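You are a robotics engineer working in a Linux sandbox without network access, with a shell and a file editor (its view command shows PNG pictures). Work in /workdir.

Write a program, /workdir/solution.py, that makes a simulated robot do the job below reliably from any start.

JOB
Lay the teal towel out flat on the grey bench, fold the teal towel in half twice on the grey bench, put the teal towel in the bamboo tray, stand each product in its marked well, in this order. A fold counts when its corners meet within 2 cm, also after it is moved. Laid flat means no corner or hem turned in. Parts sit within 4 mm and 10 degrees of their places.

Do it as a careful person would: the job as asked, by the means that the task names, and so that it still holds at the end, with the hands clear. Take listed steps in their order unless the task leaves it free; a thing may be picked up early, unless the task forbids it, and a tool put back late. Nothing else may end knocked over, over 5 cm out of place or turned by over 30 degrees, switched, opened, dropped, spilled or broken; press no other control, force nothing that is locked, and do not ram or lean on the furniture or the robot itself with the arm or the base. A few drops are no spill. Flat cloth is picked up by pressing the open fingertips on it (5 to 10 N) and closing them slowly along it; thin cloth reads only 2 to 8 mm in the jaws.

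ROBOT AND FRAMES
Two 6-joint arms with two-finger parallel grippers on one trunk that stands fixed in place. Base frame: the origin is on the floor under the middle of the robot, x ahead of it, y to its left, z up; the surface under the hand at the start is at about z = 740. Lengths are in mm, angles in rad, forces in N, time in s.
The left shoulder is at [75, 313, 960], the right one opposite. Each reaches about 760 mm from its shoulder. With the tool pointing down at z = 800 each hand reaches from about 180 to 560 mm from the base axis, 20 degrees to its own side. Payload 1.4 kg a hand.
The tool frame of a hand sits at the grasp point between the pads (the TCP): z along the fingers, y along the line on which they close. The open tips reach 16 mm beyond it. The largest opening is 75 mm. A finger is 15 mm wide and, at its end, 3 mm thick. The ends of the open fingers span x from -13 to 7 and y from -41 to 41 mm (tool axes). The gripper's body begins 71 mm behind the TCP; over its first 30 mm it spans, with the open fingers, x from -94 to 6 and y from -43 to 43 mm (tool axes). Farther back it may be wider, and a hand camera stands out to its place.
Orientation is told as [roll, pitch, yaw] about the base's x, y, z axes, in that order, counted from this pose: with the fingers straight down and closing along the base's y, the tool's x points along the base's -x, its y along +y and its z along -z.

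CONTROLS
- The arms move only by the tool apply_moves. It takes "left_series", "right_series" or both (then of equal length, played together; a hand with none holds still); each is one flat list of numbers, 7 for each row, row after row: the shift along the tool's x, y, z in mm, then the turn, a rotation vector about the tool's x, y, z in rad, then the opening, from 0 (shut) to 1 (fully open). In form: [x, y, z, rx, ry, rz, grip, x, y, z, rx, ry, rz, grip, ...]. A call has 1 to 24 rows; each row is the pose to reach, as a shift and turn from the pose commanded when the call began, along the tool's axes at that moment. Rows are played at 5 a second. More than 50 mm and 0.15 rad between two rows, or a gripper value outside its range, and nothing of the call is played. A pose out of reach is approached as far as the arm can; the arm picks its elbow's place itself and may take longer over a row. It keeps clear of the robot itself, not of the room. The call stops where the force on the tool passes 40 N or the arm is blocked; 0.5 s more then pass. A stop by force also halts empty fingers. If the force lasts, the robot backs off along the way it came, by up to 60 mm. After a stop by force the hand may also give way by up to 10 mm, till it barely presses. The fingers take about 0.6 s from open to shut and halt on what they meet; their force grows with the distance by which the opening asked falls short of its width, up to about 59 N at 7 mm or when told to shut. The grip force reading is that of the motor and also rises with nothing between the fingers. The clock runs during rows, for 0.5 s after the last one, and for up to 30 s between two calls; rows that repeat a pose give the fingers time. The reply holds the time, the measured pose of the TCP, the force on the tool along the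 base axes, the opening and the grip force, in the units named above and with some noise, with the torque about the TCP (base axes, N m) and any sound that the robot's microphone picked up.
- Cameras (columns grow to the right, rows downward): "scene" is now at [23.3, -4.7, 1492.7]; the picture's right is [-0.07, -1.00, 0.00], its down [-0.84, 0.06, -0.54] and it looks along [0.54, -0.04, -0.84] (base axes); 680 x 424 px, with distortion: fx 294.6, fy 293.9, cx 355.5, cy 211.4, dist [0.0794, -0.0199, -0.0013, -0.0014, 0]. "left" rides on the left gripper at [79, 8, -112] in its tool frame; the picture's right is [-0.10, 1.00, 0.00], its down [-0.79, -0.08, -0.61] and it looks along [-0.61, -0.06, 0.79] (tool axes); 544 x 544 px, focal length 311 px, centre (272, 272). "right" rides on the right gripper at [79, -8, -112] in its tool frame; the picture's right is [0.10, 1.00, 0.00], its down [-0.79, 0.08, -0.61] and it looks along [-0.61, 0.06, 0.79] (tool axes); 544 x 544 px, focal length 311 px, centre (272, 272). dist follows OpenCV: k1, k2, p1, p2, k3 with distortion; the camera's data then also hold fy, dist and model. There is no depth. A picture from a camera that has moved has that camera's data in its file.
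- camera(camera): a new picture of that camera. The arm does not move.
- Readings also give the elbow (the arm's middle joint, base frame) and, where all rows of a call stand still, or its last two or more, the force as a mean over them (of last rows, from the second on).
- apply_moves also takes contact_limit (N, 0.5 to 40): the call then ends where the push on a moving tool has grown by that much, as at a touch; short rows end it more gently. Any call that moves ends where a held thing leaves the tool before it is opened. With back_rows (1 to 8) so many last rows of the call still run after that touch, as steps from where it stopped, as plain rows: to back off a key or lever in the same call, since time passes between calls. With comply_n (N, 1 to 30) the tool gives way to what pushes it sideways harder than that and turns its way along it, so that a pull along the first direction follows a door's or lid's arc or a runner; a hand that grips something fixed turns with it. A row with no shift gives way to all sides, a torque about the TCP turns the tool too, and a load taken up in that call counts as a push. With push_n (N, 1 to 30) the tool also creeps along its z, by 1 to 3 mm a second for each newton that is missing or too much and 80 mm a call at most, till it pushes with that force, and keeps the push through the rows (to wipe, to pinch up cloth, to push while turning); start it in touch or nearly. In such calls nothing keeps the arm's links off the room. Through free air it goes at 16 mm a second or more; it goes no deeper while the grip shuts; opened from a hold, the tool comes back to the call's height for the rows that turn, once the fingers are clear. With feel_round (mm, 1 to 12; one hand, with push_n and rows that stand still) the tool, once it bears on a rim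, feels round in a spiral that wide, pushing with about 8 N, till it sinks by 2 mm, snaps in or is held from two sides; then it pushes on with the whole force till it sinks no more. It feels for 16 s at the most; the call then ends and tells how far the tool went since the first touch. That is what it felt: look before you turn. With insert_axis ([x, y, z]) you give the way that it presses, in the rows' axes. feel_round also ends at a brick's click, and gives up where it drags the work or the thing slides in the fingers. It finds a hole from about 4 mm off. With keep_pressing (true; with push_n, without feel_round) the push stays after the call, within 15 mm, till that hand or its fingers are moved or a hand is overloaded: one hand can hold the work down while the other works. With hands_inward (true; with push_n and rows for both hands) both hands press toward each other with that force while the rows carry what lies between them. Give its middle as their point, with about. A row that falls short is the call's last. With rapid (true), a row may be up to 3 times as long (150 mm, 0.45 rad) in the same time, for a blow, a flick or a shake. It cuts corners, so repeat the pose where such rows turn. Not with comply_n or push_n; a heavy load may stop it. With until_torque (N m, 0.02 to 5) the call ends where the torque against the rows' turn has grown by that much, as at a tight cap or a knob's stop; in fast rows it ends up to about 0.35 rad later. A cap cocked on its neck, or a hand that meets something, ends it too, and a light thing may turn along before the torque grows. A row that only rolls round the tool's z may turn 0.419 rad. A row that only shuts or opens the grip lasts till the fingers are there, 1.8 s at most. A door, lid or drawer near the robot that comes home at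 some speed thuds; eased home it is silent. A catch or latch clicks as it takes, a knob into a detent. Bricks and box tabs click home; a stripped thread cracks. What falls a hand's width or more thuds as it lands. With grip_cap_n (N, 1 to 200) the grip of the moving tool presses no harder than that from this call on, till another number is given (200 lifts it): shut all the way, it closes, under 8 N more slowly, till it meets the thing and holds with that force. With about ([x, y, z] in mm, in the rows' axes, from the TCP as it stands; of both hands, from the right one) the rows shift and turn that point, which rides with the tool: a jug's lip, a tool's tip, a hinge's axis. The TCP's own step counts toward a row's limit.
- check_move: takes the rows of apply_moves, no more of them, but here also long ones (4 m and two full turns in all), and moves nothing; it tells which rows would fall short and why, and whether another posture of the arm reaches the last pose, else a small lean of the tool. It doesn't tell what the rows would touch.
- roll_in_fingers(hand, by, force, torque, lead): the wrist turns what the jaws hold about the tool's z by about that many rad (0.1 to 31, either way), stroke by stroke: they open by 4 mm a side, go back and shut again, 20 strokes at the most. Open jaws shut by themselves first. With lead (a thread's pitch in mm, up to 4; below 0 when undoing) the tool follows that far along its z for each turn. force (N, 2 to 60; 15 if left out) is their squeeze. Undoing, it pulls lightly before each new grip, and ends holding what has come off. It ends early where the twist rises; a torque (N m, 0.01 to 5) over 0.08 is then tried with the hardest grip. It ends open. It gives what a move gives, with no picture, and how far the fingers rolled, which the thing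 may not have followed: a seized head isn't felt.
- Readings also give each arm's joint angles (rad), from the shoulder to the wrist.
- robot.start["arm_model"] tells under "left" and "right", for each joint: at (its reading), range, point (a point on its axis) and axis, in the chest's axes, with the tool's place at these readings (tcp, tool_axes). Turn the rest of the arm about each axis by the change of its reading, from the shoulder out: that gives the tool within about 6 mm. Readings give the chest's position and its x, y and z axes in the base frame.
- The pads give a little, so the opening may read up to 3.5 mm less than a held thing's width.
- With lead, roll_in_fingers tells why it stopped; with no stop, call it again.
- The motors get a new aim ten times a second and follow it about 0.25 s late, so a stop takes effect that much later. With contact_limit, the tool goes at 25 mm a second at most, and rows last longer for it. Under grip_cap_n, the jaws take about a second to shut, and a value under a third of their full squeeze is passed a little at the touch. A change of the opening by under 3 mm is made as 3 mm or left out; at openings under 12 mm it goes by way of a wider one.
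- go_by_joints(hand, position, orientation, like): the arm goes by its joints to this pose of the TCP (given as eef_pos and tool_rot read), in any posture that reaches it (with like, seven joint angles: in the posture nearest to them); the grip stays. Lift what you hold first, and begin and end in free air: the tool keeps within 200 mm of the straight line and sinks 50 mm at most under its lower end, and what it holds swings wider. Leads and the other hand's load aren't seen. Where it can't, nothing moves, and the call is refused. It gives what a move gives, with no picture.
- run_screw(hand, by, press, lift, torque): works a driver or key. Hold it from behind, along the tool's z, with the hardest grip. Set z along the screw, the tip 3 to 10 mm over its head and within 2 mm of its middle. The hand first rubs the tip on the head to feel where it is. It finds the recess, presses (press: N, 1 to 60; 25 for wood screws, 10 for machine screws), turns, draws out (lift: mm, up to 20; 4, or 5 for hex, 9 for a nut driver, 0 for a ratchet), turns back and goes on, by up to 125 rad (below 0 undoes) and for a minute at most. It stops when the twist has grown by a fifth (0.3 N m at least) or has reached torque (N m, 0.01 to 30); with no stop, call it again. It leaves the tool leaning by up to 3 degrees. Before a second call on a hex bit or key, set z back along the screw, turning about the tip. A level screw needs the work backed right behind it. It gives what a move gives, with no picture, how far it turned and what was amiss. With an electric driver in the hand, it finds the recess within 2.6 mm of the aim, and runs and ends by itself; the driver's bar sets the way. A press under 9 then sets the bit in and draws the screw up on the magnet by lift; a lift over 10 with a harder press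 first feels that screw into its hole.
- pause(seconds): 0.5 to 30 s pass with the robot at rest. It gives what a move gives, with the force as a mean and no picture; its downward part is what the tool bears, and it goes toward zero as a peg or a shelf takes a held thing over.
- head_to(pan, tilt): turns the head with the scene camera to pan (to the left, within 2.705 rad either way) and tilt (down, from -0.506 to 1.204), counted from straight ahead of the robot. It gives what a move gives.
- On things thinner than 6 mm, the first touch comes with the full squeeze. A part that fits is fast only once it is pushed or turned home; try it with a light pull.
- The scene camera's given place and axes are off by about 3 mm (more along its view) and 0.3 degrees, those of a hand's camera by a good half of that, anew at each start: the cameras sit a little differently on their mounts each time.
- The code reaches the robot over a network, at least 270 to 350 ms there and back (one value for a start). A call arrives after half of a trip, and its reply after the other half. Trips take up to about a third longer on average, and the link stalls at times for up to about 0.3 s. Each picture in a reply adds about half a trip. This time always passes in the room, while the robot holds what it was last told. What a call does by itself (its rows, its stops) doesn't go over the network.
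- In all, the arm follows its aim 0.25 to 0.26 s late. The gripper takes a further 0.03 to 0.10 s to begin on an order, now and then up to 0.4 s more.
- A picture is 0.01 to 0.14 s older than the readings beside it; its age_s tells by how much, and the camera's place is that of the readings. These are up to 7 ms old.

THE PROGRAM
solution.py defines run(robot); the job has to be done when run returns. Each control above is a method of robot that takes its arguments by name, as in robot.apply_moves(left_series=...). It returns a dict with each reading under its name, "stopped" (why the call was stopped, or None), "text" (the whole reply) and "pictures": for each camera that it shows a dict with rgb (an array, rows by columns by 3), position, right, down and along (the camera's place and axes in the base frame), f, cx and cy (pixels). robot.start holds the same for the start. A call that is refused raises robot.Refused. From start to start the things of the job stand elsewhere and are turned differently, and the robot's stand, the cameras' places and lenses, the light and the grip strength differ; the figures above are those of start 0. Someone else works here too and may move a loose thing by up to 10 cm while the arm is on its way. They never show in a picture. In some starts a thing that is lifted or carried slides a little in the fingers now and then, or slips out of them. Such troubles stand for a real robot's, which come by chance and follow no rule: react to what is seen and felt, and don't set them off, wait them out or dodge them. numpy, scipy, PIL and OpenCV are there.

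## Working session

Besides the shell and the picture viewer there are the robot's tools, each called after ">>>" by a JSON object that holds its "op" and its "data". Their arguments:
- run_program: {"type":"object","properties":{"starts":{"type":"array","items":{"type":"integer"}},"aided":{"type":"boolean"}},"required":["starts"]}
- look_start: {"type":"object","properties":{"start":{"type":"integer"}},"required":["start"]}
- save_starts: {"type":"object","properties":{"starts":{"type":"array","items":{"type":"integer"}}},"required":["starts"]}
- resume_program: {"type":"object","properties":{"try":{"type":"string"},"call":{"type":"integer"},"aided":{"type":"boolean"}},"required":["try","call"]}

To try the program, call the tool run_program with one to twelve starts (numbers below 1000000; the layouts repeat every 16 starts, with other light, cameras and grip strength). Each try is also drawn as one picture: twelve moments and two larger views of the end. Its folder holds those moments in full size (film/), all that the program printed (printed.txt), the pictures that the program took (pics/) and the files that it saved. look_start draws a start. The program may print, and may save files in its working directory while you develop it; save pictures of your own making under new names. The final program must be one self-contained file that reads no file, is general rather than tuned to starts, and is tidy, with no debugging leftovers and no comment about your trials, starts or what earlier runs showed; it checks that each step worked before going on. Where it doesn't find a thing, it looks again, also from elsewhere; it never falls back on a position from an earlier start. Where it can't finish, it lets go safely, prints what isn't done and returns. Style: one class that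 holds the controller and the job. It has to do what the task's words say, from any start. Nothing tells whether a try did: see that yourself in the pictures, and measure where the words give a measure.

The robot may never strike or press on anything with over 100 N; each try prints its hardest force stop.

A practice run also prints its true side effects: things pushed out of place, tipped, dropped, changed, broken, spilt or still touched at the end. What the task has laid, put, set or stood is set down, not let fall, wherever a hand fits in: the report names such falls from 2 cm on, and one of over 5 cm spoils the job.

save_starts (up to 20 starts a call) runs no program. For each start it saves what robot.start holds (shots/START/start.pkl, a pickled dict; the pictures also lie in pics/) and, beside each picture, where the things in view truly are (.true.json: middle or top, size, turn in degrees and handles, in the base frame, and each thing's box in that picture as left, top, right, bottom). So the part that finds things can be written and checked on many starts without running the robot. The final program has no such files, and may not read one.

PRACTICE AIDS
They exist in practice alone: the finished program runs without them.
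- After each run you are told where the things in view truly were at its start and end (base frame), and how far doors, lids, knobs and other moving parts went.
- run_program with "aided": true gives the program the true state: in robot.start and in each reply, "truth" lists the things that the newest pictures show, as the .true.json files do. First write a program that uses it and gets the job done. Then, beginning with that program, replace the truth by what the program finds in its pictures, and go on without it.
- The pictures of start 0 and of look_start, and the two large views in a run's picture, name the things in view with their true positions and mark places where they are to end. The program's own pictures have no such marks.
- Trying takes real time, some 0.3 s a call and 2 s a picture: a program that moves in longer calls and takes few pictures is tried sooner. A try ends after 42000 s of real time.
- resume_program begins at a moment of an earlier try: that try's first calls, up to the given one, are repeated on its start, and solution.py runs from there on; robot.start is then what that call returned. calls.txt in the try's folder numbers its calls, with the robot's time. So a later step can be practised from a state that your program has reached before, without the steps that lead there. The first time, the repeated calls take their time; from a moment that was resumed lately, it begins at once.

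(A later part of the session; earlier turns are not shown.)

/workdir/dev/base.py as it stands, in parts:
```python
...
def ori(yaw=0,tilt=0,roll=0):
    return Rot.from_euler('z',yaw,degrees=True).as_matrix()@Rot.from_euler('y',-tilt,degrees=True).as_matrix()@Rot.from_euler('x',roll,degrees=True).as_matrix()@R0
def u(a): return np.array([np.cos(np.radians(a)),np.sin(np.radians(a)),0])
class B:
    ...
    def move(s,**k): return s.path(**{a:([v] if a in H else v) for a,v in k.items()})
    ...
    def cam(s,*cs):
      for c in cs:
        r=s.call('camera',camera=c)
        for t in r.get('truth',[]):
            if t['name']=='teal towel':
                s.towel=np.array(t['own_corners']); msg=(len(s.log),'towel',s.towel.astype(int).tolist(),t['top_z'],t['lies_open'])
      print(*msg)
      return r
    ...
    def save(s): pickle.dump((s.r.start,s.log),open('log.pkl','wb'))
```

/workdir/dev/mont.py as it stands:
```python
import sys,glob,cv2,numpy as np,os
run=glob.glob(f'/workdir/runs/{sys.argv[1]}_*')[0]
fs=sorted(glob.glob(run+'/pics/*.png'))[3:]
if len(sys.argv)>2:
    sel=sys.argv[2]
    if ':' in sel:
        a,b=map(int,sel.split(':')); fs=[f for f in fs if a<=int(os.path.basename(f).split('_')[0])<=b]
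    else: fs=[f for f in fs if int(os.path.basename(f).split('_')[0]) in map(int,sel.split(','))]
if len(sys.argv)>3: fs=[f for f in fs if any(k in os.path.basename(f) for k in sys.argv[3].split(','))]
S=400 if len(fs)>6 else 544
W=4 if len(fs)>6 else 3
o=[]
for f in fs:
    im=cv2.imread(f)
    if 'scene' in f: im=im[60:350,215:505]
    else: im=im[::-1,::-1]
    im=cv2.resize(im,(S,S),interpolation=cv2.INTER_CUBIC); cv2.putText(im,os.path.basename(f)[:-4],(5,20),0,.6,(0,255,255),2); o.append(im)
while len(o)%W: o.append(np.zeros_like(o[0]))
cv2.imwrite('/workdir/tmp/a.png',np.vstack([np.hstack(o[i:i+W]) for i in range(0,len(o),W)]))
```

>>> {"op": "run_program", "data": {"starts": [0], "aided": true}}

```text
start 0: the program ran to its end; ended at 57 s after 32 calls; force stops 0; side effects: none; picture: runs/008_start0/film.png
truly, at the start (base frame, mm): teal towel middle [404.0, 1.0, 758.0], its own corners [[280.0, -23.0, 743.0], [403.0, -98.0, 743.0], [526.0, -28.0, 743.0], [370.0, 110.0, 743.0]], 35% lying open; grey bench top [600.0, -55.0, 740.0], turned -90.0 degrees; facial tray top [399.0, -414.0, 745.0], turned -112.0 degrees; facial caddy middle [657.0, 210.0, 750.0], turned 38.0 degrees; small cleanser bottle middle [473.0, 266.0, 792.0], turned -85.0 degrees; small toner bottle middle [478.0, 198.0, 788.0], turned -85.0 degrees; small serum bottle middle [467.0, 334.0, 781.0], turned -85.0 degrees; small mask jar middle [410.0, 193.0, 769.0], turned -85.0 degrees; small cream jar middle [399.0, 328.0, 768.0], turned -85.0 degrees; small eye gel vial middle [405.0, 261.0, 776.0], turned -85.0 degrees; goods board middle [439.0, 263.0, 744.0], turned -85.0 degrees; bamboo tray middle [399.0, -414.0, 751.0], turned -112.0 degrees
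truly, at the end (base frame, mm): teal towel middle [445.0, -146.0, 754.0], its own corners [[243.0, -177.0, 743.0], [469.0, -219.0, 743.0], [501.0, -5.0, 743.0], [519.0, -204.0, 767.0]], 43% lying open; grey bench top [600.0, -55.0, 740.0], turned -90.0 degrees; facial tray top [399.0, -414.0, 745.0], turned -112.0 degrees; facial caddy middle [657.0, 210.0, 750.0], turned 38.0 degrees; small cleanser bottle middle [473.0, 266.0, 792.0], turned -85.0 degrees; small toner bottle middle [478.0, 198.0, 788.0], turned -85.0 degrees; small serum bottle middle [467.0, 334.0, 781.0], turned -85.0 degrees; small mask jar middle [410.0, 193.0, 769.0], turned -85.0 degrees; small cream jar middle [399.0, 328.0, 768.0], turned -85.0 degrees; small eye gel vial middle [405.0, 261.0, 776.0], turned -85.0 degrees; bamboo tray middle [399.0, -414.0, 751.0], turned -112.0 degrees; goods board middle [439.0, 263.0, 744.0], turned -85.0 degrees
 -223, 784], [411, -132, 743], [538, -10, 743], [276, 62, 743]] 812.0 0.47
11 apply_moves t=3.9 clock 20.6 
    left at [294.4  44.4 802.5] err [-0.4 -1.1  2.5] [-0.3  0.   0.3] F [-2.0, 1.3, 0.9] gap 38.1 0.1
12 apply_moves t=4.1 clock 22.0 
    left at [294.2  45.2 773.2] err [-0.6 -0.3  1.2] [-0.3  0.1  0.3] F [-3.8, 3.3, 2.4] gap 38.1 0.2
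13 apply_moves t=5.6 clock 23.8 
    left at [296.2  43.4 759.5] err [ 0.9 -2.3 16.5] [-0.5 -0.1  0.1] F [-1.5, 1.1, 10.5] gap 38.1 0.0
14 towel [[294, -223, 784], [411, -132, 743], [538, -10, 743], [278, 62, 744]] 812.0 0.47
15 apply_moves t=26.1 clock 30.7 
    left at [298.6  40.  759.4] err [ 3.3 -5.7 16.4] [-1.  -0.6  0.1] F [-1.0, 0.9, 10.0] gap 0.0 3.0
16 apply_moves t=6.3 clock 32.4 
    left at [294.6  46.7 799.7] err [-0.7  1.  -3.3] [-0.   0.3  0.3] F [1.1, -3.1, -3.5] gap 0.0 0.1
18 towel [[294, -223, 784], [411, -132, 743], [538, 8, 743], [261, 58, 743]] 812.0 0.49
19 apply_moves t=18.4 clock 39.1 
    left at [ 516.7   85.6 1061.1] err [-3.3  0.6  1.1] [ 0.3  0.  -0.3] F [-2.2, 0.3, -1.4] gap 0.0 0.0
    right at [ 516.7 -171.  1059.6] err [-3.3 -1.  -0.4] [-0.8  0.4  0.7] F [-1.3, 0.8, -1.0] gap 2.4 59.4
22 towel [[518, -166, 1036], [512, -189, 787], [494, -5, 743], [573, -187, 818]] 1076.0 0.21
23 apply_moves t=19.7 clock 46.4 
    left at [255.5  83.9 767.2] err [ 0.5 -1.1  2.2] [-0.2  0.   0.2] F [3.4, -2.1, 0.1] gap 0.0 0.1
    right at [ 257.6 -168.1  767. ] err [2.6 1.9 2. ] [ 0.5 -0.6 -0.1] F [0.6, 0.2, 2.3] gap 2.4 59.1
26 towel [[246, -177, 742], [469, -219, 743], [500, -5, 743], [518, -204, 767]] 786.0 0.42
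27 apply_moves t=4.7 clock 49.7 
    left at [255.1  84.3 766.2] err [ 0.1 -0.7  1.2] [-0.1  0.1  0.1] F [-0.7, 0.8, 1.5] gap 38.1 0.1
    right at [ 255.4 -169.8  766.2] err [0.4 0.2 1.2] [ 0.3 -0.3 -0.2] F [0.6, 0.7, 1.0] gap 37.4 0.1
28 apply_moves t=1.9 clock 51.5 
    left at [253.9  85.1 861.8] err [-1.1  0.1 -3.2] [ 0.1  0.4 -0.1] F [-0.4, 0.8, -0.9] gap 38.1 0.1
    right at [ 254.5 -171.4  862.3] err [-0.5 -1.4 -2.7] [ 0.   0.2 -0.1] F [0.8, -0.2, -1.0] gap 37.4 0.1
30 towel [[243, -177, 743], [469, -219, 743], [501, -5, 743], [519, -204, 767]] 787.0 0.43
31 apply_moves t=3.0 clock 55.9 
    left at [250.4 401.4 949. ] err [ 0.4  1.4 -1. ] [ 0.4 -0.2  0.1] F [3.6, 0.3, 1.0] gap 38.1 0.0
    right at [ 250.1 -399.   948.2] err [ 0.1  1.  -1.8] [-0.4 -0.3 -0.1] F [-0.5, 2.2, -1.5] gap 37.4 0.1
32 towel [[243, -177, 743], [469, -219, 743], [501, -5, 743], [519, -204, 767]] 787.0 0.43
```

```bash
cd /workdir; head -n 28 runs/008_start0/printed.txt | cut -c1-250; python3 dev/mont.py 008
```

```text
1 apply_moves t=1.8 clock 2.3 
    left at [299.8 330.8 933.1] err [-0.2  0.8  3.1] [ 0.2 -0.2 -0.1] F [1.2, 1.4, 2.4] gap 74.9 0.0
    right at [302.  -58.5 851.3] err [1.  1.5 1.3] [ 0.5 -0.1  0.4] F [2.7, 3.2, 1.2] gap 74.9 0.1
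2 apply_moves t=1.3 clock 3.8 
    right at [299.3 -33.9 800.9] err [-1.7 -0.9  0.9] [-0.   0.3  0.2] F [-1.4, -2.3, 0.7] gap 38.1 0.2
3 apply_moves t=1.4 clock 5.2 
    right at [302.  -31.9 773.9] err [1.  1.1 1.9] [0.2 0.1 0.1] F [0.4, 0.2, 0.2] gap 38.1 0.0
4 apply_moves t=4.2 clock 7.1 
    right at [301.5 -31.7 760.4] err [ 1.5  2.4 17.4] [ 0.3 -0.   0. ] F [-1.6, -1.7, 10.7] gap 38.1 0.8
5 towel [[280, -23, 743], [403, -98, 743], [526, -28, 743], [370, 110, 743]] 801.0 0.35
6 apply_moves t=9.8 clock 10.3 
    right at [300.7 -32.  759.9] err [ 0.7  2.1 16.9] [0.3 0.2 0.6] F [0.2, -0.7, 11.5] gap 2.8 59.1
7 apply_moves t=17.7 clock 14.9 
    right at [ 298.7 -214.2  807.8] err [-1.3  0.8 -2.2] [-0.2  0.4 -0.7] F [2.0, -0.8, 1.4] gap 2.4 59.4
8 towel [[294, -223, 784], [411, -132, 743], [538, -10, 743], [276, 62, 743]] 812.0 0.47
yaw -41.38611924799636
9 apply_moves t=10.3 clock 18.7 
    left at [294.1  45.3 821.7] err [-0.7 -0.2  1.7] [-0.2  0.3  0.3] F [-0.3, 1.2, -0.6] gap 74.9 0.1
10 towel [[294, -223, 784], [411, -132, 743], [538, -10, 743], [276, 62, 743]] 812.0 0.47
11 apply_moves t=3.9 clock 20.6 
    left at [294.4  44.4 802.5] err [-0.4 -1.1  2.5] [-0.3  0.   0.3] F [-2.0, 1.3, 0.9] gap 38.1 0.1
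12 apply_moves t=4.1 clock 22.0 
    left at [294.2  45.2 773.2] err [-0.6 -0.3  1.2] [-0.3  0.1  0.3] F [-3.8, 3.3, 2.4] gap 38.1 0.2
13 apply_moves t=5.6 clock 23.8 
    left at [296.2  43.4 759.5] err [ 0.9 -2.3 16.5] [-0.5 -0.1  0.1] F [-1.5, 1.1, 10.5] gap 38.1 0.0
14 towel [[294, -223, 784], [411, -132, 743], [538, -10, 743], [278, 62, 744]] 812.0 0.47
15 apply_moves t=26.1 clock 30.7 
    left at [298.6  40.  759.4] err [ 3.3 -5.7 16.4] [-1.  -0.6  0.1] F [-1.0, 0.9, 10.0] gap 0.0 3.0
```

View /workdir/tmp/a.png

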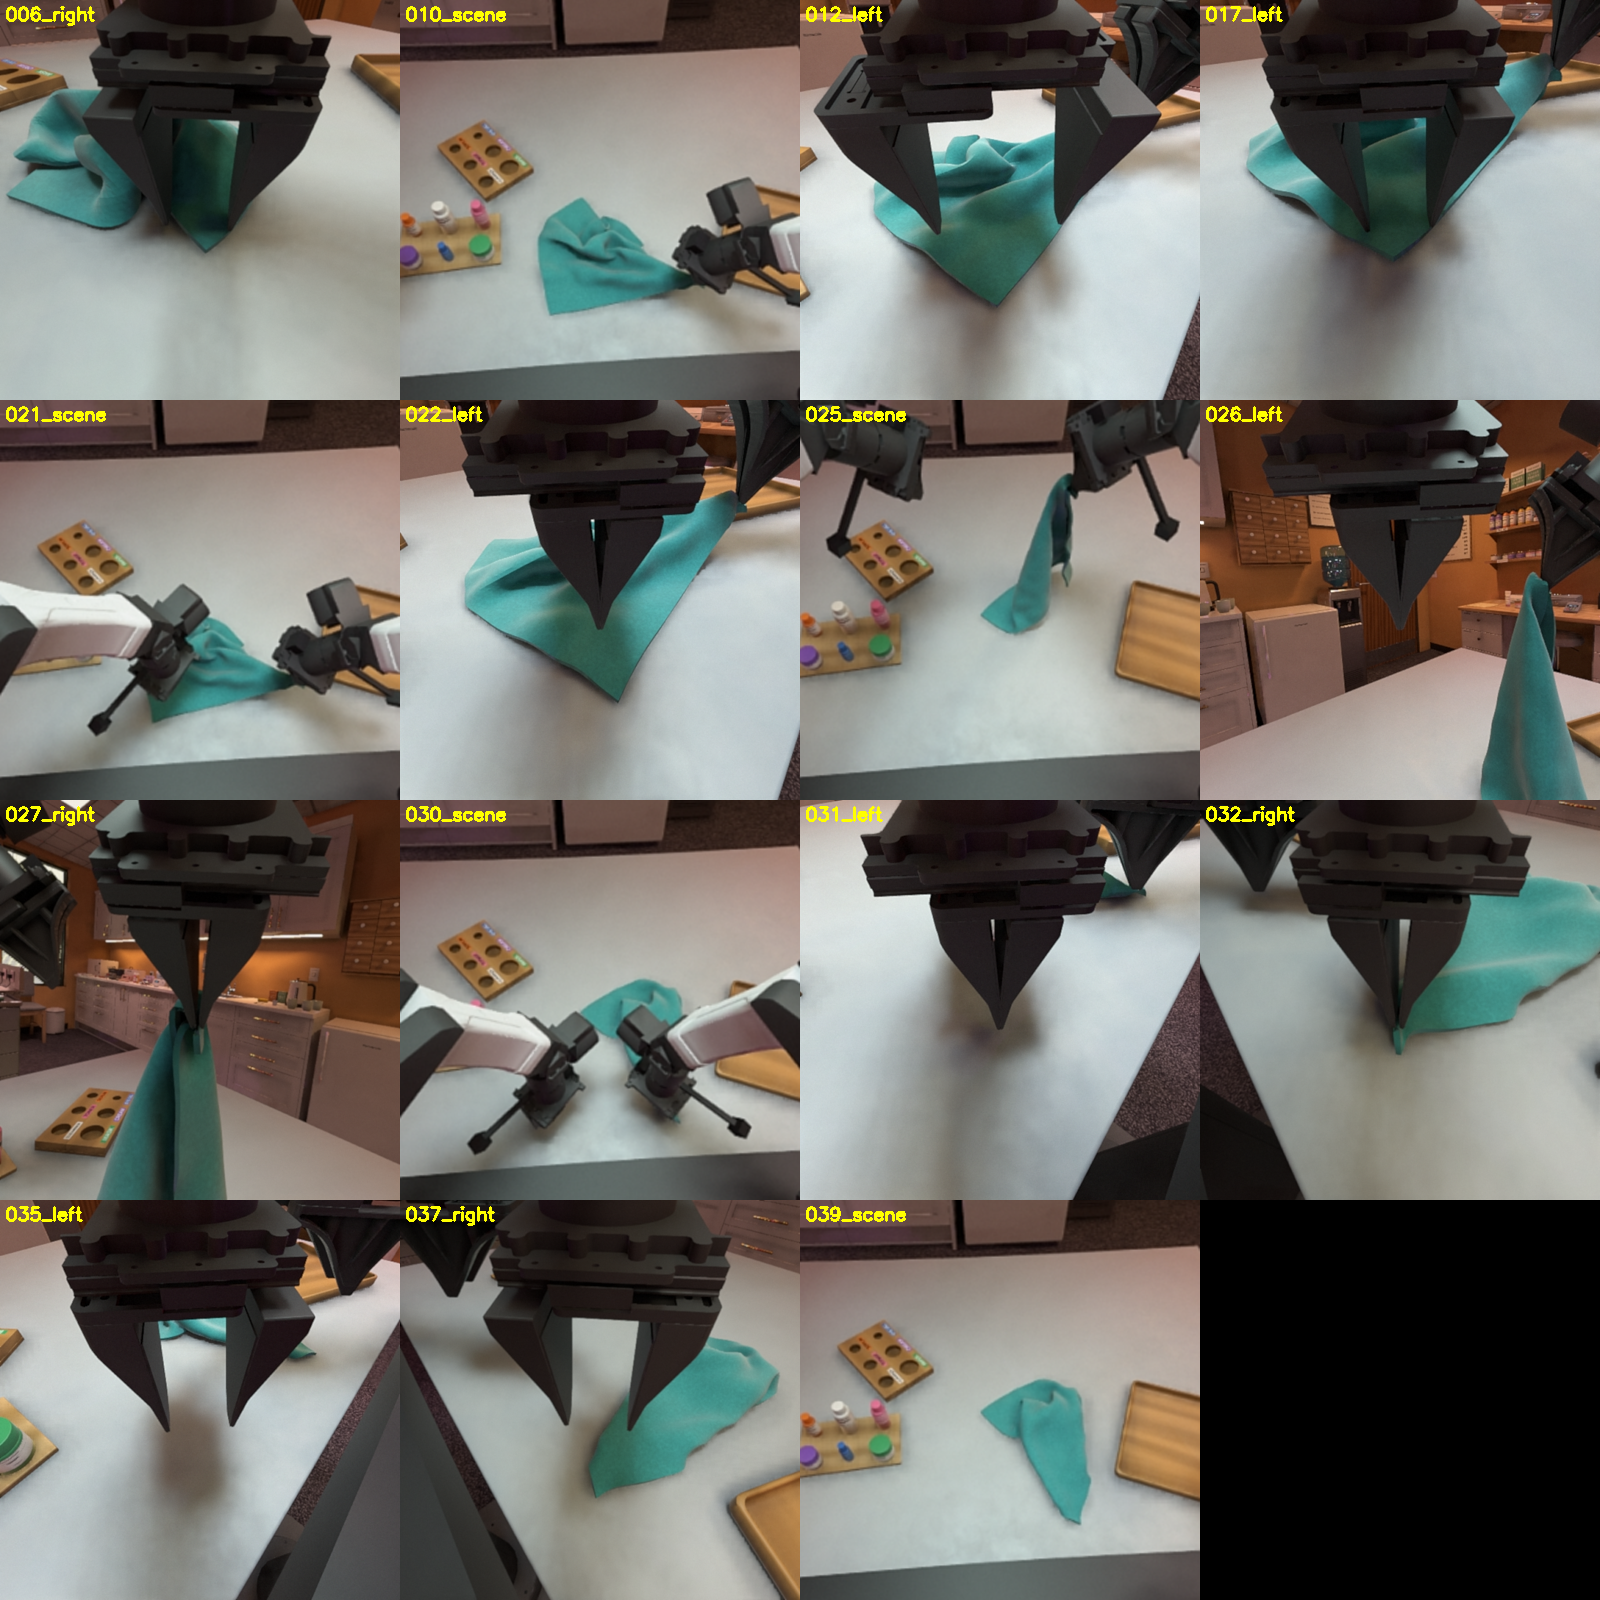

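```bash
cd /workdir; cat dev/base.py > solution.py; cat >> solution.py <<'EOF'
def run(robot):
    b=B(robot)
    T={t['name']:t for t in robot.start['truth']}
    c=np.array(T['facial caddy']['centre'])*[1,1,0]
    b.move(left=([300,330,940],ori(0)),right=([300,-330,940],ori(0)))
    b.cam('scene')
    for d,z,yaw,tilt,roll in [(170,920,0,10,0),(120,900,-10,25,0),(100,900,-10,25,15),(100,900,-10,25,-15),(110,900,-45,30,0),(110,900,30,30,0),(60,880,-10,40,0),(10,840,-10,50,0),(0,850,-40,50,0),(0,850,20,50,0),(200,930,-70,25,0),(200,930,50,25,0),(280,930,-10,0,0)]:
        p=c-d*u(yaw)+[0,0,z]
        b.move(left=(p,ori(yaw,tilt,roll)),step=40,turn=.14); b.cam('left')
    b.move(left=([250,450,940],ori(0)))
    for p,yaw,tilt,roll in [([350,-50,900],35,15,0),([420,-30,900],45,25,0),([420,-30,900],45,25,15),([420,-30,900],45,25,-15),([480,-80,900],60,25,0),([520,-100,880],80,30,0),([380,30,900],15,25,0),([500,30,880],40,45,0),([300,-20,860],20,5,0),([300,-20,860],50,5,0)]:
        b.move(right=(p,ori(yaw,tilt,roll)),step=40,turn=.14); b.cam('right')
    b.save()
EOF
sed -i 's/      print(\*msg)/      if msg: print(*msg)/; s/      for c in cs:/      msg=None\n      for c in cs:/' solution.py dev/base.py
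```

```text
(no output)
```

>>> {"op": "run_program", "data": {"starts": [0,2,4,9], "aided": true}}

```text
start 0: the program ran to its end; ended at 69 s after 49 calls; force stops 0; side effects: none; picture: runs/009_start0/film.png
truly, at the start (base frame, mm): teal towel middle [404.0, 1.0, 758.0], its own corners [[280.0, -23.0, 743.0], [403.0, -98.0, 743.0], [526.0, -28.0, 743.0], [370.0, 110.0, 743.0]], 35% lying open; grey bench top [600.0, -55.0, 740.0], turned -90.0 degrees; facial tray top [399.0, -414.0, 745.0], turned -112.0 degrees; facial caddy middle [657.0, 210.0, 750.0], turned 38.0 degrees; small cleanser bottle middle [473.0, 266.0, 792.0], turned -85.0 degrees; small toner bottle middle [478.0, 198.0, 788.0], turned -85.0 degrees; small serum bottle middle [467.0, 334.0, 781.0], turned -85.0 degrees; small mask jar middle [410.0, 193.0, 769.0], turned -85.0 degrees; small cream jar middle [399.0, 328.0, 768.0], turned -85.0 degrees; small eye gel vial middle [405.0, 261.0, 776.0], turned -85.0 degrees; goods board middle [439.0, 263.0, 744.0], turned -85.0 degrees; bamboo tray middle [399.0, -414.0, 751.0], turned -112.0 degrees
truly, at the end (base frame, mm): teal towel middle [404.0, 1.0, 758.0], its own corners [[280.0, -23.0, 743.0], [403.0, -98.0, 743.0], [526.0, -28.0, 743.0], [370.0, 110.0, 743.0]], 35% lying open; grey bench top [600.0, -55.0, 740.0], turned -90.0 degrees; facial caddy middle [657.0, 210.0, 750.0], turned 38.0 degrees; small cleanser bottle middle [473.0, 266.0, 792.0], turned -85.0 degrees; small toner bottle middle [478.0, 198.0, 788.0], turned -85.0 degrees; small serum bottle middle [467.0, 334.0, 781.0], turned -85.0 degrees; small mask jar middle [410.0, 193.0, 769.0], turned -85.0 degrees; small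 cream jar middle [399.0, 328.0, 768.0], turned -85.0 degrees; small eye gel vial middle [405.0, 261.0, 776.0], turned -85.0 degrees; goods board middle [439.0, 263.0, 744.0], turned -85.0 degrees; bamboo tray middle [399.0, -414.0, 751.0], turned -112.0 degrees
, 1.0] gap 74.9 0.0
28 towel [[280, -23, 743], [403, -98, 743], [526, -28, 743], [370, 110, 743]] 801.0 0.35
29 apply_moves t=2.0 clock 43.1 
    left at [251.7 452.  937.5] err [ 1.7  2.  -2.5] [ 0.7  0.6 -0.1] F [4.8, 3.7, 1.9] gap 74.9 0.0
30 apply_moves t=2.3 clock 45.8 
    right at [348.3 -52.  900.9] err [-1.7 -2.   0.9] [ 0.   0.3 -0.2] F [-0.6, -2.2, -1.1] gap 74.9 0.0
31 towel [[280, -23, 743], [403, -98, 743], [526, -28, 743], [370, 110, 743]] 801.0 0.35
32 apply_moves t=1.1 clock 47.8 
    right at [419.7 -32.7 901.5] err [-0.3 -2.7  1.5] [-0.2  0.  -0.2] F [-1.0, 0.3, 2.2] gap 74.9 0.0
33 towel [[280, -23, 743], [403, -98, 743], [526, -28, 743], [370, 110, 743]] 801.0 0.35
34 apply_moves t=1.5 clock 49.9 
    right at [419.7 -30.5 901.7] err [-0.3 -0.5  1.7] [-0.1 -0.2 -0.1] F [-3.3, -0.8, -1.5] gap 74.9 0.0
35 towel [[280, -23, 743], [403, -98, 743], [526, -28, 743], [370, 110, 743]] 801.0 0.35
36 apply_moves t=1.5 clock 52.3 
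    right at [419.5 -30.3 899.2] err [-0.5 -0.3 -0.8] [0.1 0.1 0.5] F [-1.2, -0.7, -1.4] gap 74.9 0.1
37 towel [[280, -23, 743], [403, -98, 743], [526, -28, 743], [370, 110, 743]] 801.0 0.35
38 apply_moves t=1.5 clock 54.7 
    right at [479.9 -81.  902. ] err [-0.1 -1.   2. ] [ 0.1 -0.6 -0.2] F [-0.2, -0.4, 0.1] gap 74.9 0.0
39 towel [[280, -23, 743], [403, -98, 743], [526, -28, 743], [370, 110, 743]] 801.0 0.35
40 apply_moves t=1.4 clock 56.9 
    right at [520.7 -99.8 881.8] err [0.7 0.2 1.8] [-0.1 -0.2 -0.1] F [-11.9, -2.2, -1.5] gap 74.9 0.0
41 towel [[280, -23, 743], [403, -98, 743], [526, -28, 743], [370, 110, 743]] 801.0 0.35
42 apply_moves t=2.3 clock 60.4 
    right at [378.9  30.4 900. ] err [-1.1  0.4  0. ] [ 0.3 -0.1  0.3] F [-6.5, -9.0, -1.2] gap 74.9 0.1
43 towel [[280, -23, 743], [403, -98, 743], [526, -28, 743], [370, 110, 743]] 801.0 0.35
44 apply_moves t=1.5 clock 62.9 
    right at [499.4  29.1 882.8] err [-0.6 -0.9  2.8] [-0.2 -0.  -0.5] F [-1.3, -1.1, -0.2] gap 74.9 0.1
45 towel [[280, -23, 743], [403, -98, 743], [526, -28, 743], [370, 110, 743]] 801.0 0.35
46 apply_moves t=1.8 clock 65.8 
    right at [303.7 -21.2 861. ] err [ 3.7 -1.2  1. ] [-0.2 -0.3  0.1] F [0.7, 0.2, -0.9] gap 74.9 0.1
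47 towel [[280, -23, 743], [403, -98, 743], [526, -28, 743], [370, 110, 743]] 801.0 0.35
48 apply_moves t=1.6 clock 68.3 
    right at [301.3 -23.  861.5] err [ 1.3 -3.   1.5] [-0.3 -0.1 -0.4] F [1.0, 0.9, 0.3] gap 74.9 0.0
49 towel [[280, -23, 743], [403, -98, 743], [526, -28, 743], [370, 110, 743]] 801.0 0.35

start 2: the program ran to its end; ended at 68 s after 49 calls; force stops 0; side effects: none; picture: runs/009_start2/film.png
truly, at the start (base frame, mm): teal towel middle [404.0, 1.0, 758.0], its own corners [[280.0, -23.0, 743.0], [403.0, -98.0, 743.0], [526.0, -28.0, 743.0], [370.0, 110.0, 743.0]], 35% lying open; grey bench top [600.0, -55.0, 740.0], turned -90.0 degrees; facial tray top [349.0, -353.0, 745.0], turned -75.0 degrees; facial caddy middle [654.0, 155.0, 750.0], turned 75.0 degrees; small cleanser bottle middle [466.0, 233.0, 792.0], turned -92.0 degrees; small toner bottle middle [464.0, 165.0, 788.0], turned -92.0 degrees; small serum bottle middle [467.0, 301.0, 781.0], turned -92.0 degrees; small mask jar middle [396.0, 167.0, 769.0], turned -92.0 degrees; small cream jar middle [400.0, 303.0, 768.0], turned -92.0 degrees; small eye gel vial middle [398.0, 235.0, 776.0], turned -92.0 degrees; goods board middle [432.0, 234.0, 744.0], turned -92.0 degrees; bamboo tray middle [349.0, -353.0, 751.0], turned -75.0 degrees
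truly, at the end (base frame, mm): teal towel middle [404.0, 1.0, 758.0], its own corners [[280.0, -23.0, 743.0], [403.0, -98.0, 743.0], [526.0, -28.0, 743.0], [370.0, 110.0, 743.0]], 35% lying open; grey bench top [600.0, -55.0, 740.0], turned -90.0 degrees; facial caddy middle [654.0, 155.0, 750.0], turned 75.0 degrees; small cleanser bottle middle [466.0, 233.0, 792.0], turned -92.0 degrees; small toner bottle middle [464.0, 165.0, 788.0], turned -92.0 degrees; small serum bottle middle [467.0, 301.0, 781.0], turned -92.0 degrees; small mask jar middle [396.0, 167.0, 769.0], turned -92.0 degrees; small cream jar middle [400.0, 303.0, 768.0], turned -92.0 degrees; small eye gel vial middle [398.0, 235.0, 776.0], turned -92.0 degrees; goods board middle [432.0, 234.0, 744.0], turned -92.0 degrees; bamboo tray middle [349.0, -353.0, 751.0], turned -75.0 degrees
, 0.7] gap 75.0 0.1
28 towel [[280, -23, 743], [403, -98, 743], [526, -28, 743], [370, 110, 743]] 801.0 0.35
29 apply_moves t=2.5 clock 42.7 
    left at [249.3 448.9 941.6] err [-0.7 -1.1  1.6] [ 0.7  0.6 -0.2] F [0.0, -0.3, -1.8] gap 75.0 0.0
30 apply_moves t=2.6 clock 45.3 
    right at [347.6 -50.5 901.9] err [-2.4 -0.5  1.9] [0.1 0.1 0.1] F [5.8, 3.4, 0.9] gap 75.0 0.1
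31 towel [[280, -23, 743], [403, -98, 743], [526, -28, 743], [370, 110, 743]] 801.0 0.35
32 apply_moves t=1.2 clock 47.3 
    right at [417.8 -30.8 901.7] err [-2.2 -0.8  1.7] [-0.1 -0.1  0. ] F [-3.6, -2.1, -0.4] gap 75.0 0.1
33 towel [[280, -23, 743], [403, -98, 743], [526, -28, 743], [370, 110, 743]] 801.0 0.35
34 apply_moves t=1.2 clock 49.2 
    right at [419.5 -29.4 901.9] err [-0.5  0.6  1.9] [-0.1 -0.4 -0.2] F [-2.4, -0.4, -0.6] gap 75.0 0.1
35 towel [[280, -23, 743], [403, -98, 743], [526, -28, 743], [370, 110, 743]] 801.0 0.35
36 apply_moves t=1.5 clock 51.6 
    right at [419.2 -31.1 898.9] err [-0.8 -1.1 -1.1] [-0.4  0.3 -0.1] F [0.4, -0.3, 0.3] gap 75.0 0.0
37 towel [[280, -23, 743], [403, -98, 743], [526, -28, 743], [370, 110, 743]] 801.0 0.35
38 apply_moves t=1.5 clock 53.9 
    right at [480.  -80.7 901.9] err [ 0.  -0.7  1.9] [-0.3 -0.4 -0.3] F [-1.3, -0.8, -0.5] gap 75.0 0.1
39 towel [[280, -23, 743], [403, -98, 743], [526, -28, 743], [370, 110, 743]] 801.0 0.35
40 apply_moves t=1.6 clock 56.1 
    right at [518.5 -99.3 882.4] err [-1.5  0.7  2.4] [ 0.  -0.2 -0.2] F [-4.9, -1.7, -0.3] gap 75.0 0.1
41 towel [[280, -23, 743], [403, -98, 743], [526, -28, 743], [370, 110, 743]] 801.0 0.35
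42 apply_moves t=2.3 clock 59.4 
    right at [379.9  30.2 902.1] err [-0.1  0.2  2.1] [ 0.2 -0.   0.3] F [-1.5, -2.3, -0.4] gap 75.0 0.1
43 towel [[280, -23, 743], [403, -98, 743], [526, -28, 743], [370, 110, 743]] 801.0 0.35
44 apply_moves t=1.5 clock 61.8 
    right at [499.5  28.1 880.2] err [-0.5 -1.9  0.2] [-0.5  0.  -0.4] F [-2.0, -2.2, 0.1] gap 75.0 0.1
45 towel [[280, -23, 743], [403, -98, 743], [526, -28, 743], [370, 110, 743]] 801.0 0.35
46 apply_moves t=1.9 clock 64.5 
    right at [302.5 -21.5 858.5] err [ 2.5 -1.5 -1.5] [-0.2 -0.2  0.2] F [2.1, 1.2, 0.0] gap 75.0 0.1
47 towel [[280, -23, 743], [403, -98, 743], [526, -28, 743], [370, 110, 743]] 801.0 0.35
48 apply_moves t=1.5 clock 66.9 
    right at [301.1 -21.1 860.5] err [ 1.1 -1.1  0.5] [-0.1 -0.3 -0.2] F [5.3, 5.6, 0.0] gap 75.0 0.0
49 towel [[280, -23, 743], [403, -98, 743], [526, -28, 743], [370, 110, 743]] 801.0 0.35

start 4: the program ran to its end; ended at 67 s after 49 calls; force stops 0; side effects: none; picture: runs/009_start4/film.png
truly, at the start (base frame, mm): teal towel middle [404.0, 1.0, 758.0], its own corners [[280.0, -23.0, 743.0], [403.0, -98.0, 743.0], [526.0, -28.0, 743.0], [370.0, 110.0, 743.0]], 35% lying open; grey bench top [600.0, -55.0, 740.0], turned -90.0 degrees; facial tray top [365.0, -434.0, 745.0], turned -77.0 degrees; facial caddy middle [647.0, 181.0, 750.0], turned 169.0 degrees; small cleanser bottle middle [468.0, 219.0, 792.0], turned -97.0 degrees; small toner bottle middle [460.0, 152.0, 788.0], turned -97.0 degrees; small serum bottle middle [477.0, 287.0, 781.0], turned -97.0 degrees; small mask jar middle [392.0, 160.0, 769.0], turned -97.0 degrees; small cream jar middle [409.0, 295.0, 768.0], turned -97.0 degrees; small eye gel vial middle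 [401.0, 228.0, 776.0], turned -97.0 degrees; goods board middle [435.0, 223.0, 744.0], turned -97.0 degrees
truly, at the end (base frame, mm): teal towel middle [404.0, 1.0, 758.0], its own corners [[280.0, -23.0, 743.0], [403.0, -98.0, 743.0], [526.0, -28.0, 743.0], [370.0, 110.0, 743.0]], 35% lying open; grey bench top [600.0, -55.0, 740.0], turned -90.0 degrees; facial caddy middle [647.0, 181.0, 750.0], turned 169.0 degrees; small cleanser bottle middle [468.0, 219.0, 792.0], turned -97.0 degrees; small toner bottle middle [460.0, 152.0, 788.0], turned -97.0 degrees; small serum bottle middle [477.0, 287.0, 781.0], turned -97.0 degrees; small mask jar middle [392.0, 160.0, 769.0], turned -97.0 degrees; small cream jar middle [409.0, 295.0, 768.0], turned -97.0 degrees; small eye gel vial middle [401.0, 228.0, 776.0], turned -97.0 degrees; goods board middle [435.0, 223.0, 744.0], turned -97.0 degrees; bamboo tray middle [365.0, -434.0, 751.0], turned -77.0 degrees
-2.1, 0.0] gap 74.9 0.0
28 towel [[280, -23, 743], [403, -98, 743], [526, -28, 743], [370, 110, 743]] 801.0 0.35
29 apply_moves t=2.5 clock 42.2 
    left at [250.5 450.6 940.9] err [0.5 0.6 0.9] [ 0.8  0.2 -0.1] F [2.0, 1.0, 1.0] gap 74.9 0.0
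30 apply_moves t=2.6 clock 44.8 
    right at [347.6 -50.5 900.4] err [-2.4 -0.5  0.4] [ 0.1  0.3 -0.1] F [-1.9, -1.4, -0.4] gap 74.9 0.1
31 towel [[280, -23, 743], [403, -98, 743], [526, -28, 743], [370, 110, 743]] 801.0 0.35
32 apply_moves t=1.2 clock 46.7 
    right at [418.1 -30.1 901.2] err [-1.9 -0.1  1.2] [-0.1  0.1 -0.1] F [-2.8, -1.4, -0.2] gap 74.9 0.0
33 towel [[280, -23, 743], [403, -98, 743], [526, -28, 743], [370, 110, 743]] 801.0 0.35
34 apply_moves t=1.2 clock 48.7 
    right at [419.  -29.  901.2] err [-1.   1.   1.2] [ 0.1 -0.4 -0. ] F [-1.3, 0.6, 0.2] gap 74.9 0.0
35 towel [[280, -23, 743], [403, -98, 743], [526, -28, 743], [370, 110, 743]] 801.0 0.35
36 apply_moves t=1.6 clock 51.0 
    right at [419.5 -30.8 899. ] err [-0.5 -0.8 -1. ] [0.  0.3 0. ] F [-2.7, -3.8, -1.6] gap 74.9 0.0
37 towel [[280, -23, 743], [403, -98, 743], [526, -28, 743], [370, 110, 743]] 801.0 0.35
38 apply_moves t=1.4 clock 53.4 
    right at [479.4 -80.6 901. ] err [-0.6 -0.6  1. ] [ 0.1 -0.4 -0.2] F [-1.8, -0.5, -0.1] gap 74.9 0.0
39 towel [[280, -23, 743], [403, -98, 743], [526, -28, 743], [370, 110, 743]] 801.0 0.35
40 apply_moves t=1.3 clock 55.5 
    right at [519.9 -98.8 881.9] err [-0.1  1.2  1.9] [-0.1 -0.3  0.1] F [3.5, 1.4, 0.0] gap 74.9 0.0
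41 towel [[280, -23, 743], [403, -98, 743], [526, -28, 743], [370, 110, 743]] 801.0 0.35
42 apply_moves t=2.3 clock 58.8 
    right at [380.7  30.5 901.7] err [0.7 0.5 1.7] [ 0.6 -0.3  0.5] F [-0.7, -1.6, 0.0] gap 74.9 0.2
43 towel [[280, -23, 743], [403, -98, 743], [526, -28, 743], [370, 110, 743]] 801.0 0.35
44 apply_moves t=1.5 clock 61.2 
    right at [499.2  29.4 882.3] err [-0.8 -0.6  2.3] [ 0.1  0.2 -0.1] F [-2.1, -1.7, 0.8] gap 74.9 0.1
45 towel [[280, -23, 743], [403, -98, 743], [526, -28, 743], [370, 110, 743]] 801.0 0.35
46 apply_moves t=1.9 clock 63.9 
    right at [302.7 -19.7 857.9] err [ 2.7  0.3 -2.1] [-0.1 -0.   0.1] F [0.3, -0.6, -1.0] gap 74.9 0.1
47 towel [[280, -23, 743], [403, -98, 743], [526, -28, 743], [370, 110, 743]] 801.0 0.35
48 apply_moves t=1.6 clock 66.2 
    right at [300.1 -22.5 858.3] err [ 0.1 -2.5 -1.7] [-0.2  0.3 -0.4] F [-0.4, -1.6, -1.1] gap 74.9 0.0
49 towel [[280, -23, 743], [403, -98, 743], [526, -28, 743], [370, 110, 743]] 801.0 0.35

start 9: the program ran to its end; ended at 70 s after 49 calls; force stops 0; side effects: none; picture: runs/009_start9/film.png
truly, at the start (base frame, mm): teal towel middle [404.0, -49.0, 758.0], its own corners [[280.0, -73.0, 743.0], [403.0, -148.0, 743.0], [526.0, -78.0, 743.0], [370.0, 60.0, 743.0]], 35% lying open; grey bench top [600.0, -105.0, 740.0], turned -90.0 degrees; facial tray top [383.0, -418.0, 745.0], turned -87.0 degrees; facial caddy middle [637.0, 105.0, 750.0], turned -6.0 degrees; small cleanser bottle middle [482.0, 204.0, 792.0], turned -89.0 degrees; small toner bottle middle [483.0, 136.0, 788.0], turned -89.0 degrees; small serum bottle middle [480.0, 272.0, 781.0], turned -89.0 degrees; small mask jar middle [415.0, 135.0, 769.0], turned -89.0 degrees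; small cream jar middle [412.0, 271.0, 768.0], turned -89.0 degrees; small eye gel vial middle [414.0, 203.0, 776.0], turned -89.0 degrees; bamboo tray middle [383.0, -418.0, 751.0], turned -87.0 degrees; goods board middle [448.0, 204.0, 744.0], turned -89.0 degrees
truly, at the end (base frame, mm): teal towel middle [404.0, -49.0, 758.0], its own corners [[280.0, -73.0, 743.0], [403.0, -148.0, 743.0], [526.0, -78.0, 743.0], [370.0, 60.0, 743.0]], 35% lying open; grey bench top [600.0, -105.0, 740.0], turned -90.0 degrees; facial caddy middle [637.0, 105.0, 750.0], turned -6.0 degrees; small cleanser bottle middle [482.0, 204.0, 792.0], turned -89.0 degrees; small toner bottle middle [483.0, 136.0, 788.0], turned -89.0 degrees; small serum bottle middle [480.0, 272.0, 781.0], turned -89.0 degrees; small mask jar middle [415.0, 135.0, 769.0], turned -89.0 degrees; small cream jar middle [412.0, 271.0, 768.0], turned -89.0 degrees; small eye gel vial middle [414.0, 203.0, 776.0], turned -89.0 degrees; goods board middle [448.0, 204.0, 744.0], turned -89.0 degrees; bamboo tray middle [383.0, -418.0, 751.0], turned -87.0 degrees
gap 75.0 0.0
28 towel [[280, -73, 743], [403, -148, 743], [526, -78, 743], [370, 60, 743]] 801.0 0.35
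29 apply_moves t=2.8 clock 43.6 
    left at [248.1 450.9 939.3] err [-1.9  0.9 -0.7] [ 0.5 -0.3  0.4] F [-4.0, -3.6, -1.7] gap 75.0 0.1
30 apply_moves t=2.6 clock 46.2 
    right at [347.7 -51.6 901.7] err [-2.3 -1.6  1.7] [ 0.1  0.4 -0.2] F [-0.9, -1.6, -0.2] gap 75.0 0.0
31 towel [[280, -73, 743], [403, -148, 743], [526, -78, 743], [370, 60, 743]] 801.0 0.35
32 apply_moves t=1.1 clock 48.3 
    right at [419.2 -30.9 902. ] err [-0.8 -0.9  2. ] [-0.3 -0.2 -0.4] F [-2.8, -1.5, -0.4] gap 75.0 0.1
33 towel [[280, -73, 743], [403, -148, 743], [526, -78, 743], [370, 60, 743]] 801.0 0.35
34 apply_moves t=1.2 clock 50.3 
    right at [419.8 -30.2 901.4] err [-0.2 -0.2  1.4] [ 0.  -0.3 -0.2] F [-3.4, -0.4, 0.7] gap 75.0 0.1
35 towel [[280, -73, 743], [403, -148, 743], [526, -78, 743], [370, 60, 743]] 801.0 0.35
36 apply_moves t=1.4 clock 52.7 
    right at [419.  -31.1 898.9] err [-1.  -1.1 -1.1] [-0.   0.4  0.3] F [1.5, 1.1, -0.4] gap 75.0 0.0
37 towel [[280, -73, 743], [403, -148, 743], [526, -78, 743], [370, 60, 743]] 801.0 0.35
38 apply_moves t=1.5 clock 55.2 
    right at [480.3 -79.6 902. ] err [0.3 0.4 2. ] [-0.  -0.7 -0.4] F [-2.4, -1.7, -0.3] gap 75.0 0.1
39 towel [[280, -73, 743], [403, -148, 743], [526, -78, 743], [370, 60, 743]] 801.0 0.35
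40 apply_moves t=1.4 clock 57.5 
    right at [ 521.  -101.1  882. ] err [ 1.  -1.1  2. ] [-0.  -0.6 -0.1] F [-10.8, -2.4, -1.4] gap 75.0 0.1
41 towel [[280, -73, 743], [403, -148, 743], [526, -78, 743], [370, 60, 743]] 801.0 0.35
42 apply_moves t=2.3 clock 61.0 
    right at [380.6  30.7 902. ] err [0.6 0.7 2. ] [ 0.4 -0.4  0.3] F [-1.3, -0.9, -0.8] gap 75.0 0.1
43 towel [[280, -73, 743], [403, -148, 743], [526, -78, 743], [370, 60, 743]] 801.0 0.35
44 apply_moves t=1.5 clock 63.4 
    right at [500.2  28.6 883.5] err [ 0.2 -1.4  3.5] [ 0.1 -0.4 -0.2] F [-1.0, 0.0, 1.0] gap 75.0 0.1
45 towel [[280, -73, 743], [403, -148, 743], [526, -78, 743], [370, 60, 743]] 801.0 0.35
46 apply_moves t=1.8 clock 66.2 
    right at [302.8 -21.  858.8] err [ 2.8 -1.  -1.2] [-0.2 -0.1  0.1] F [0.7, 0.8, -0.5] gap 75.0 0.0
47 towel [[280, -73, 743], [403, -148, 743], [526, -78, 743], [370, 60, 743]] 801.0 0.35
48 apply_moves t=1.5 clock 68.7 
    right at [302.6 -22.7 860.3] err [ 2.6 -2.7  0.3] [-0.2 -0.1 -0.3] F [-4.0, -3.3, -0.7] gap 75.0 0.1
49 towel [[280, -73, 743], [403, -148, 743], [526, -78, 743], [370, 60, 743]] 801.0 0.35
```

```bash
cd /workdir; ls runs; python3 dev/mont.py 009 0:100 left
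```

```text
002_start1
003_start0
004_start0
005_start0
006_start0
007_start0
008_start0
009_start0
009_start2
009_start4
009_start9
```

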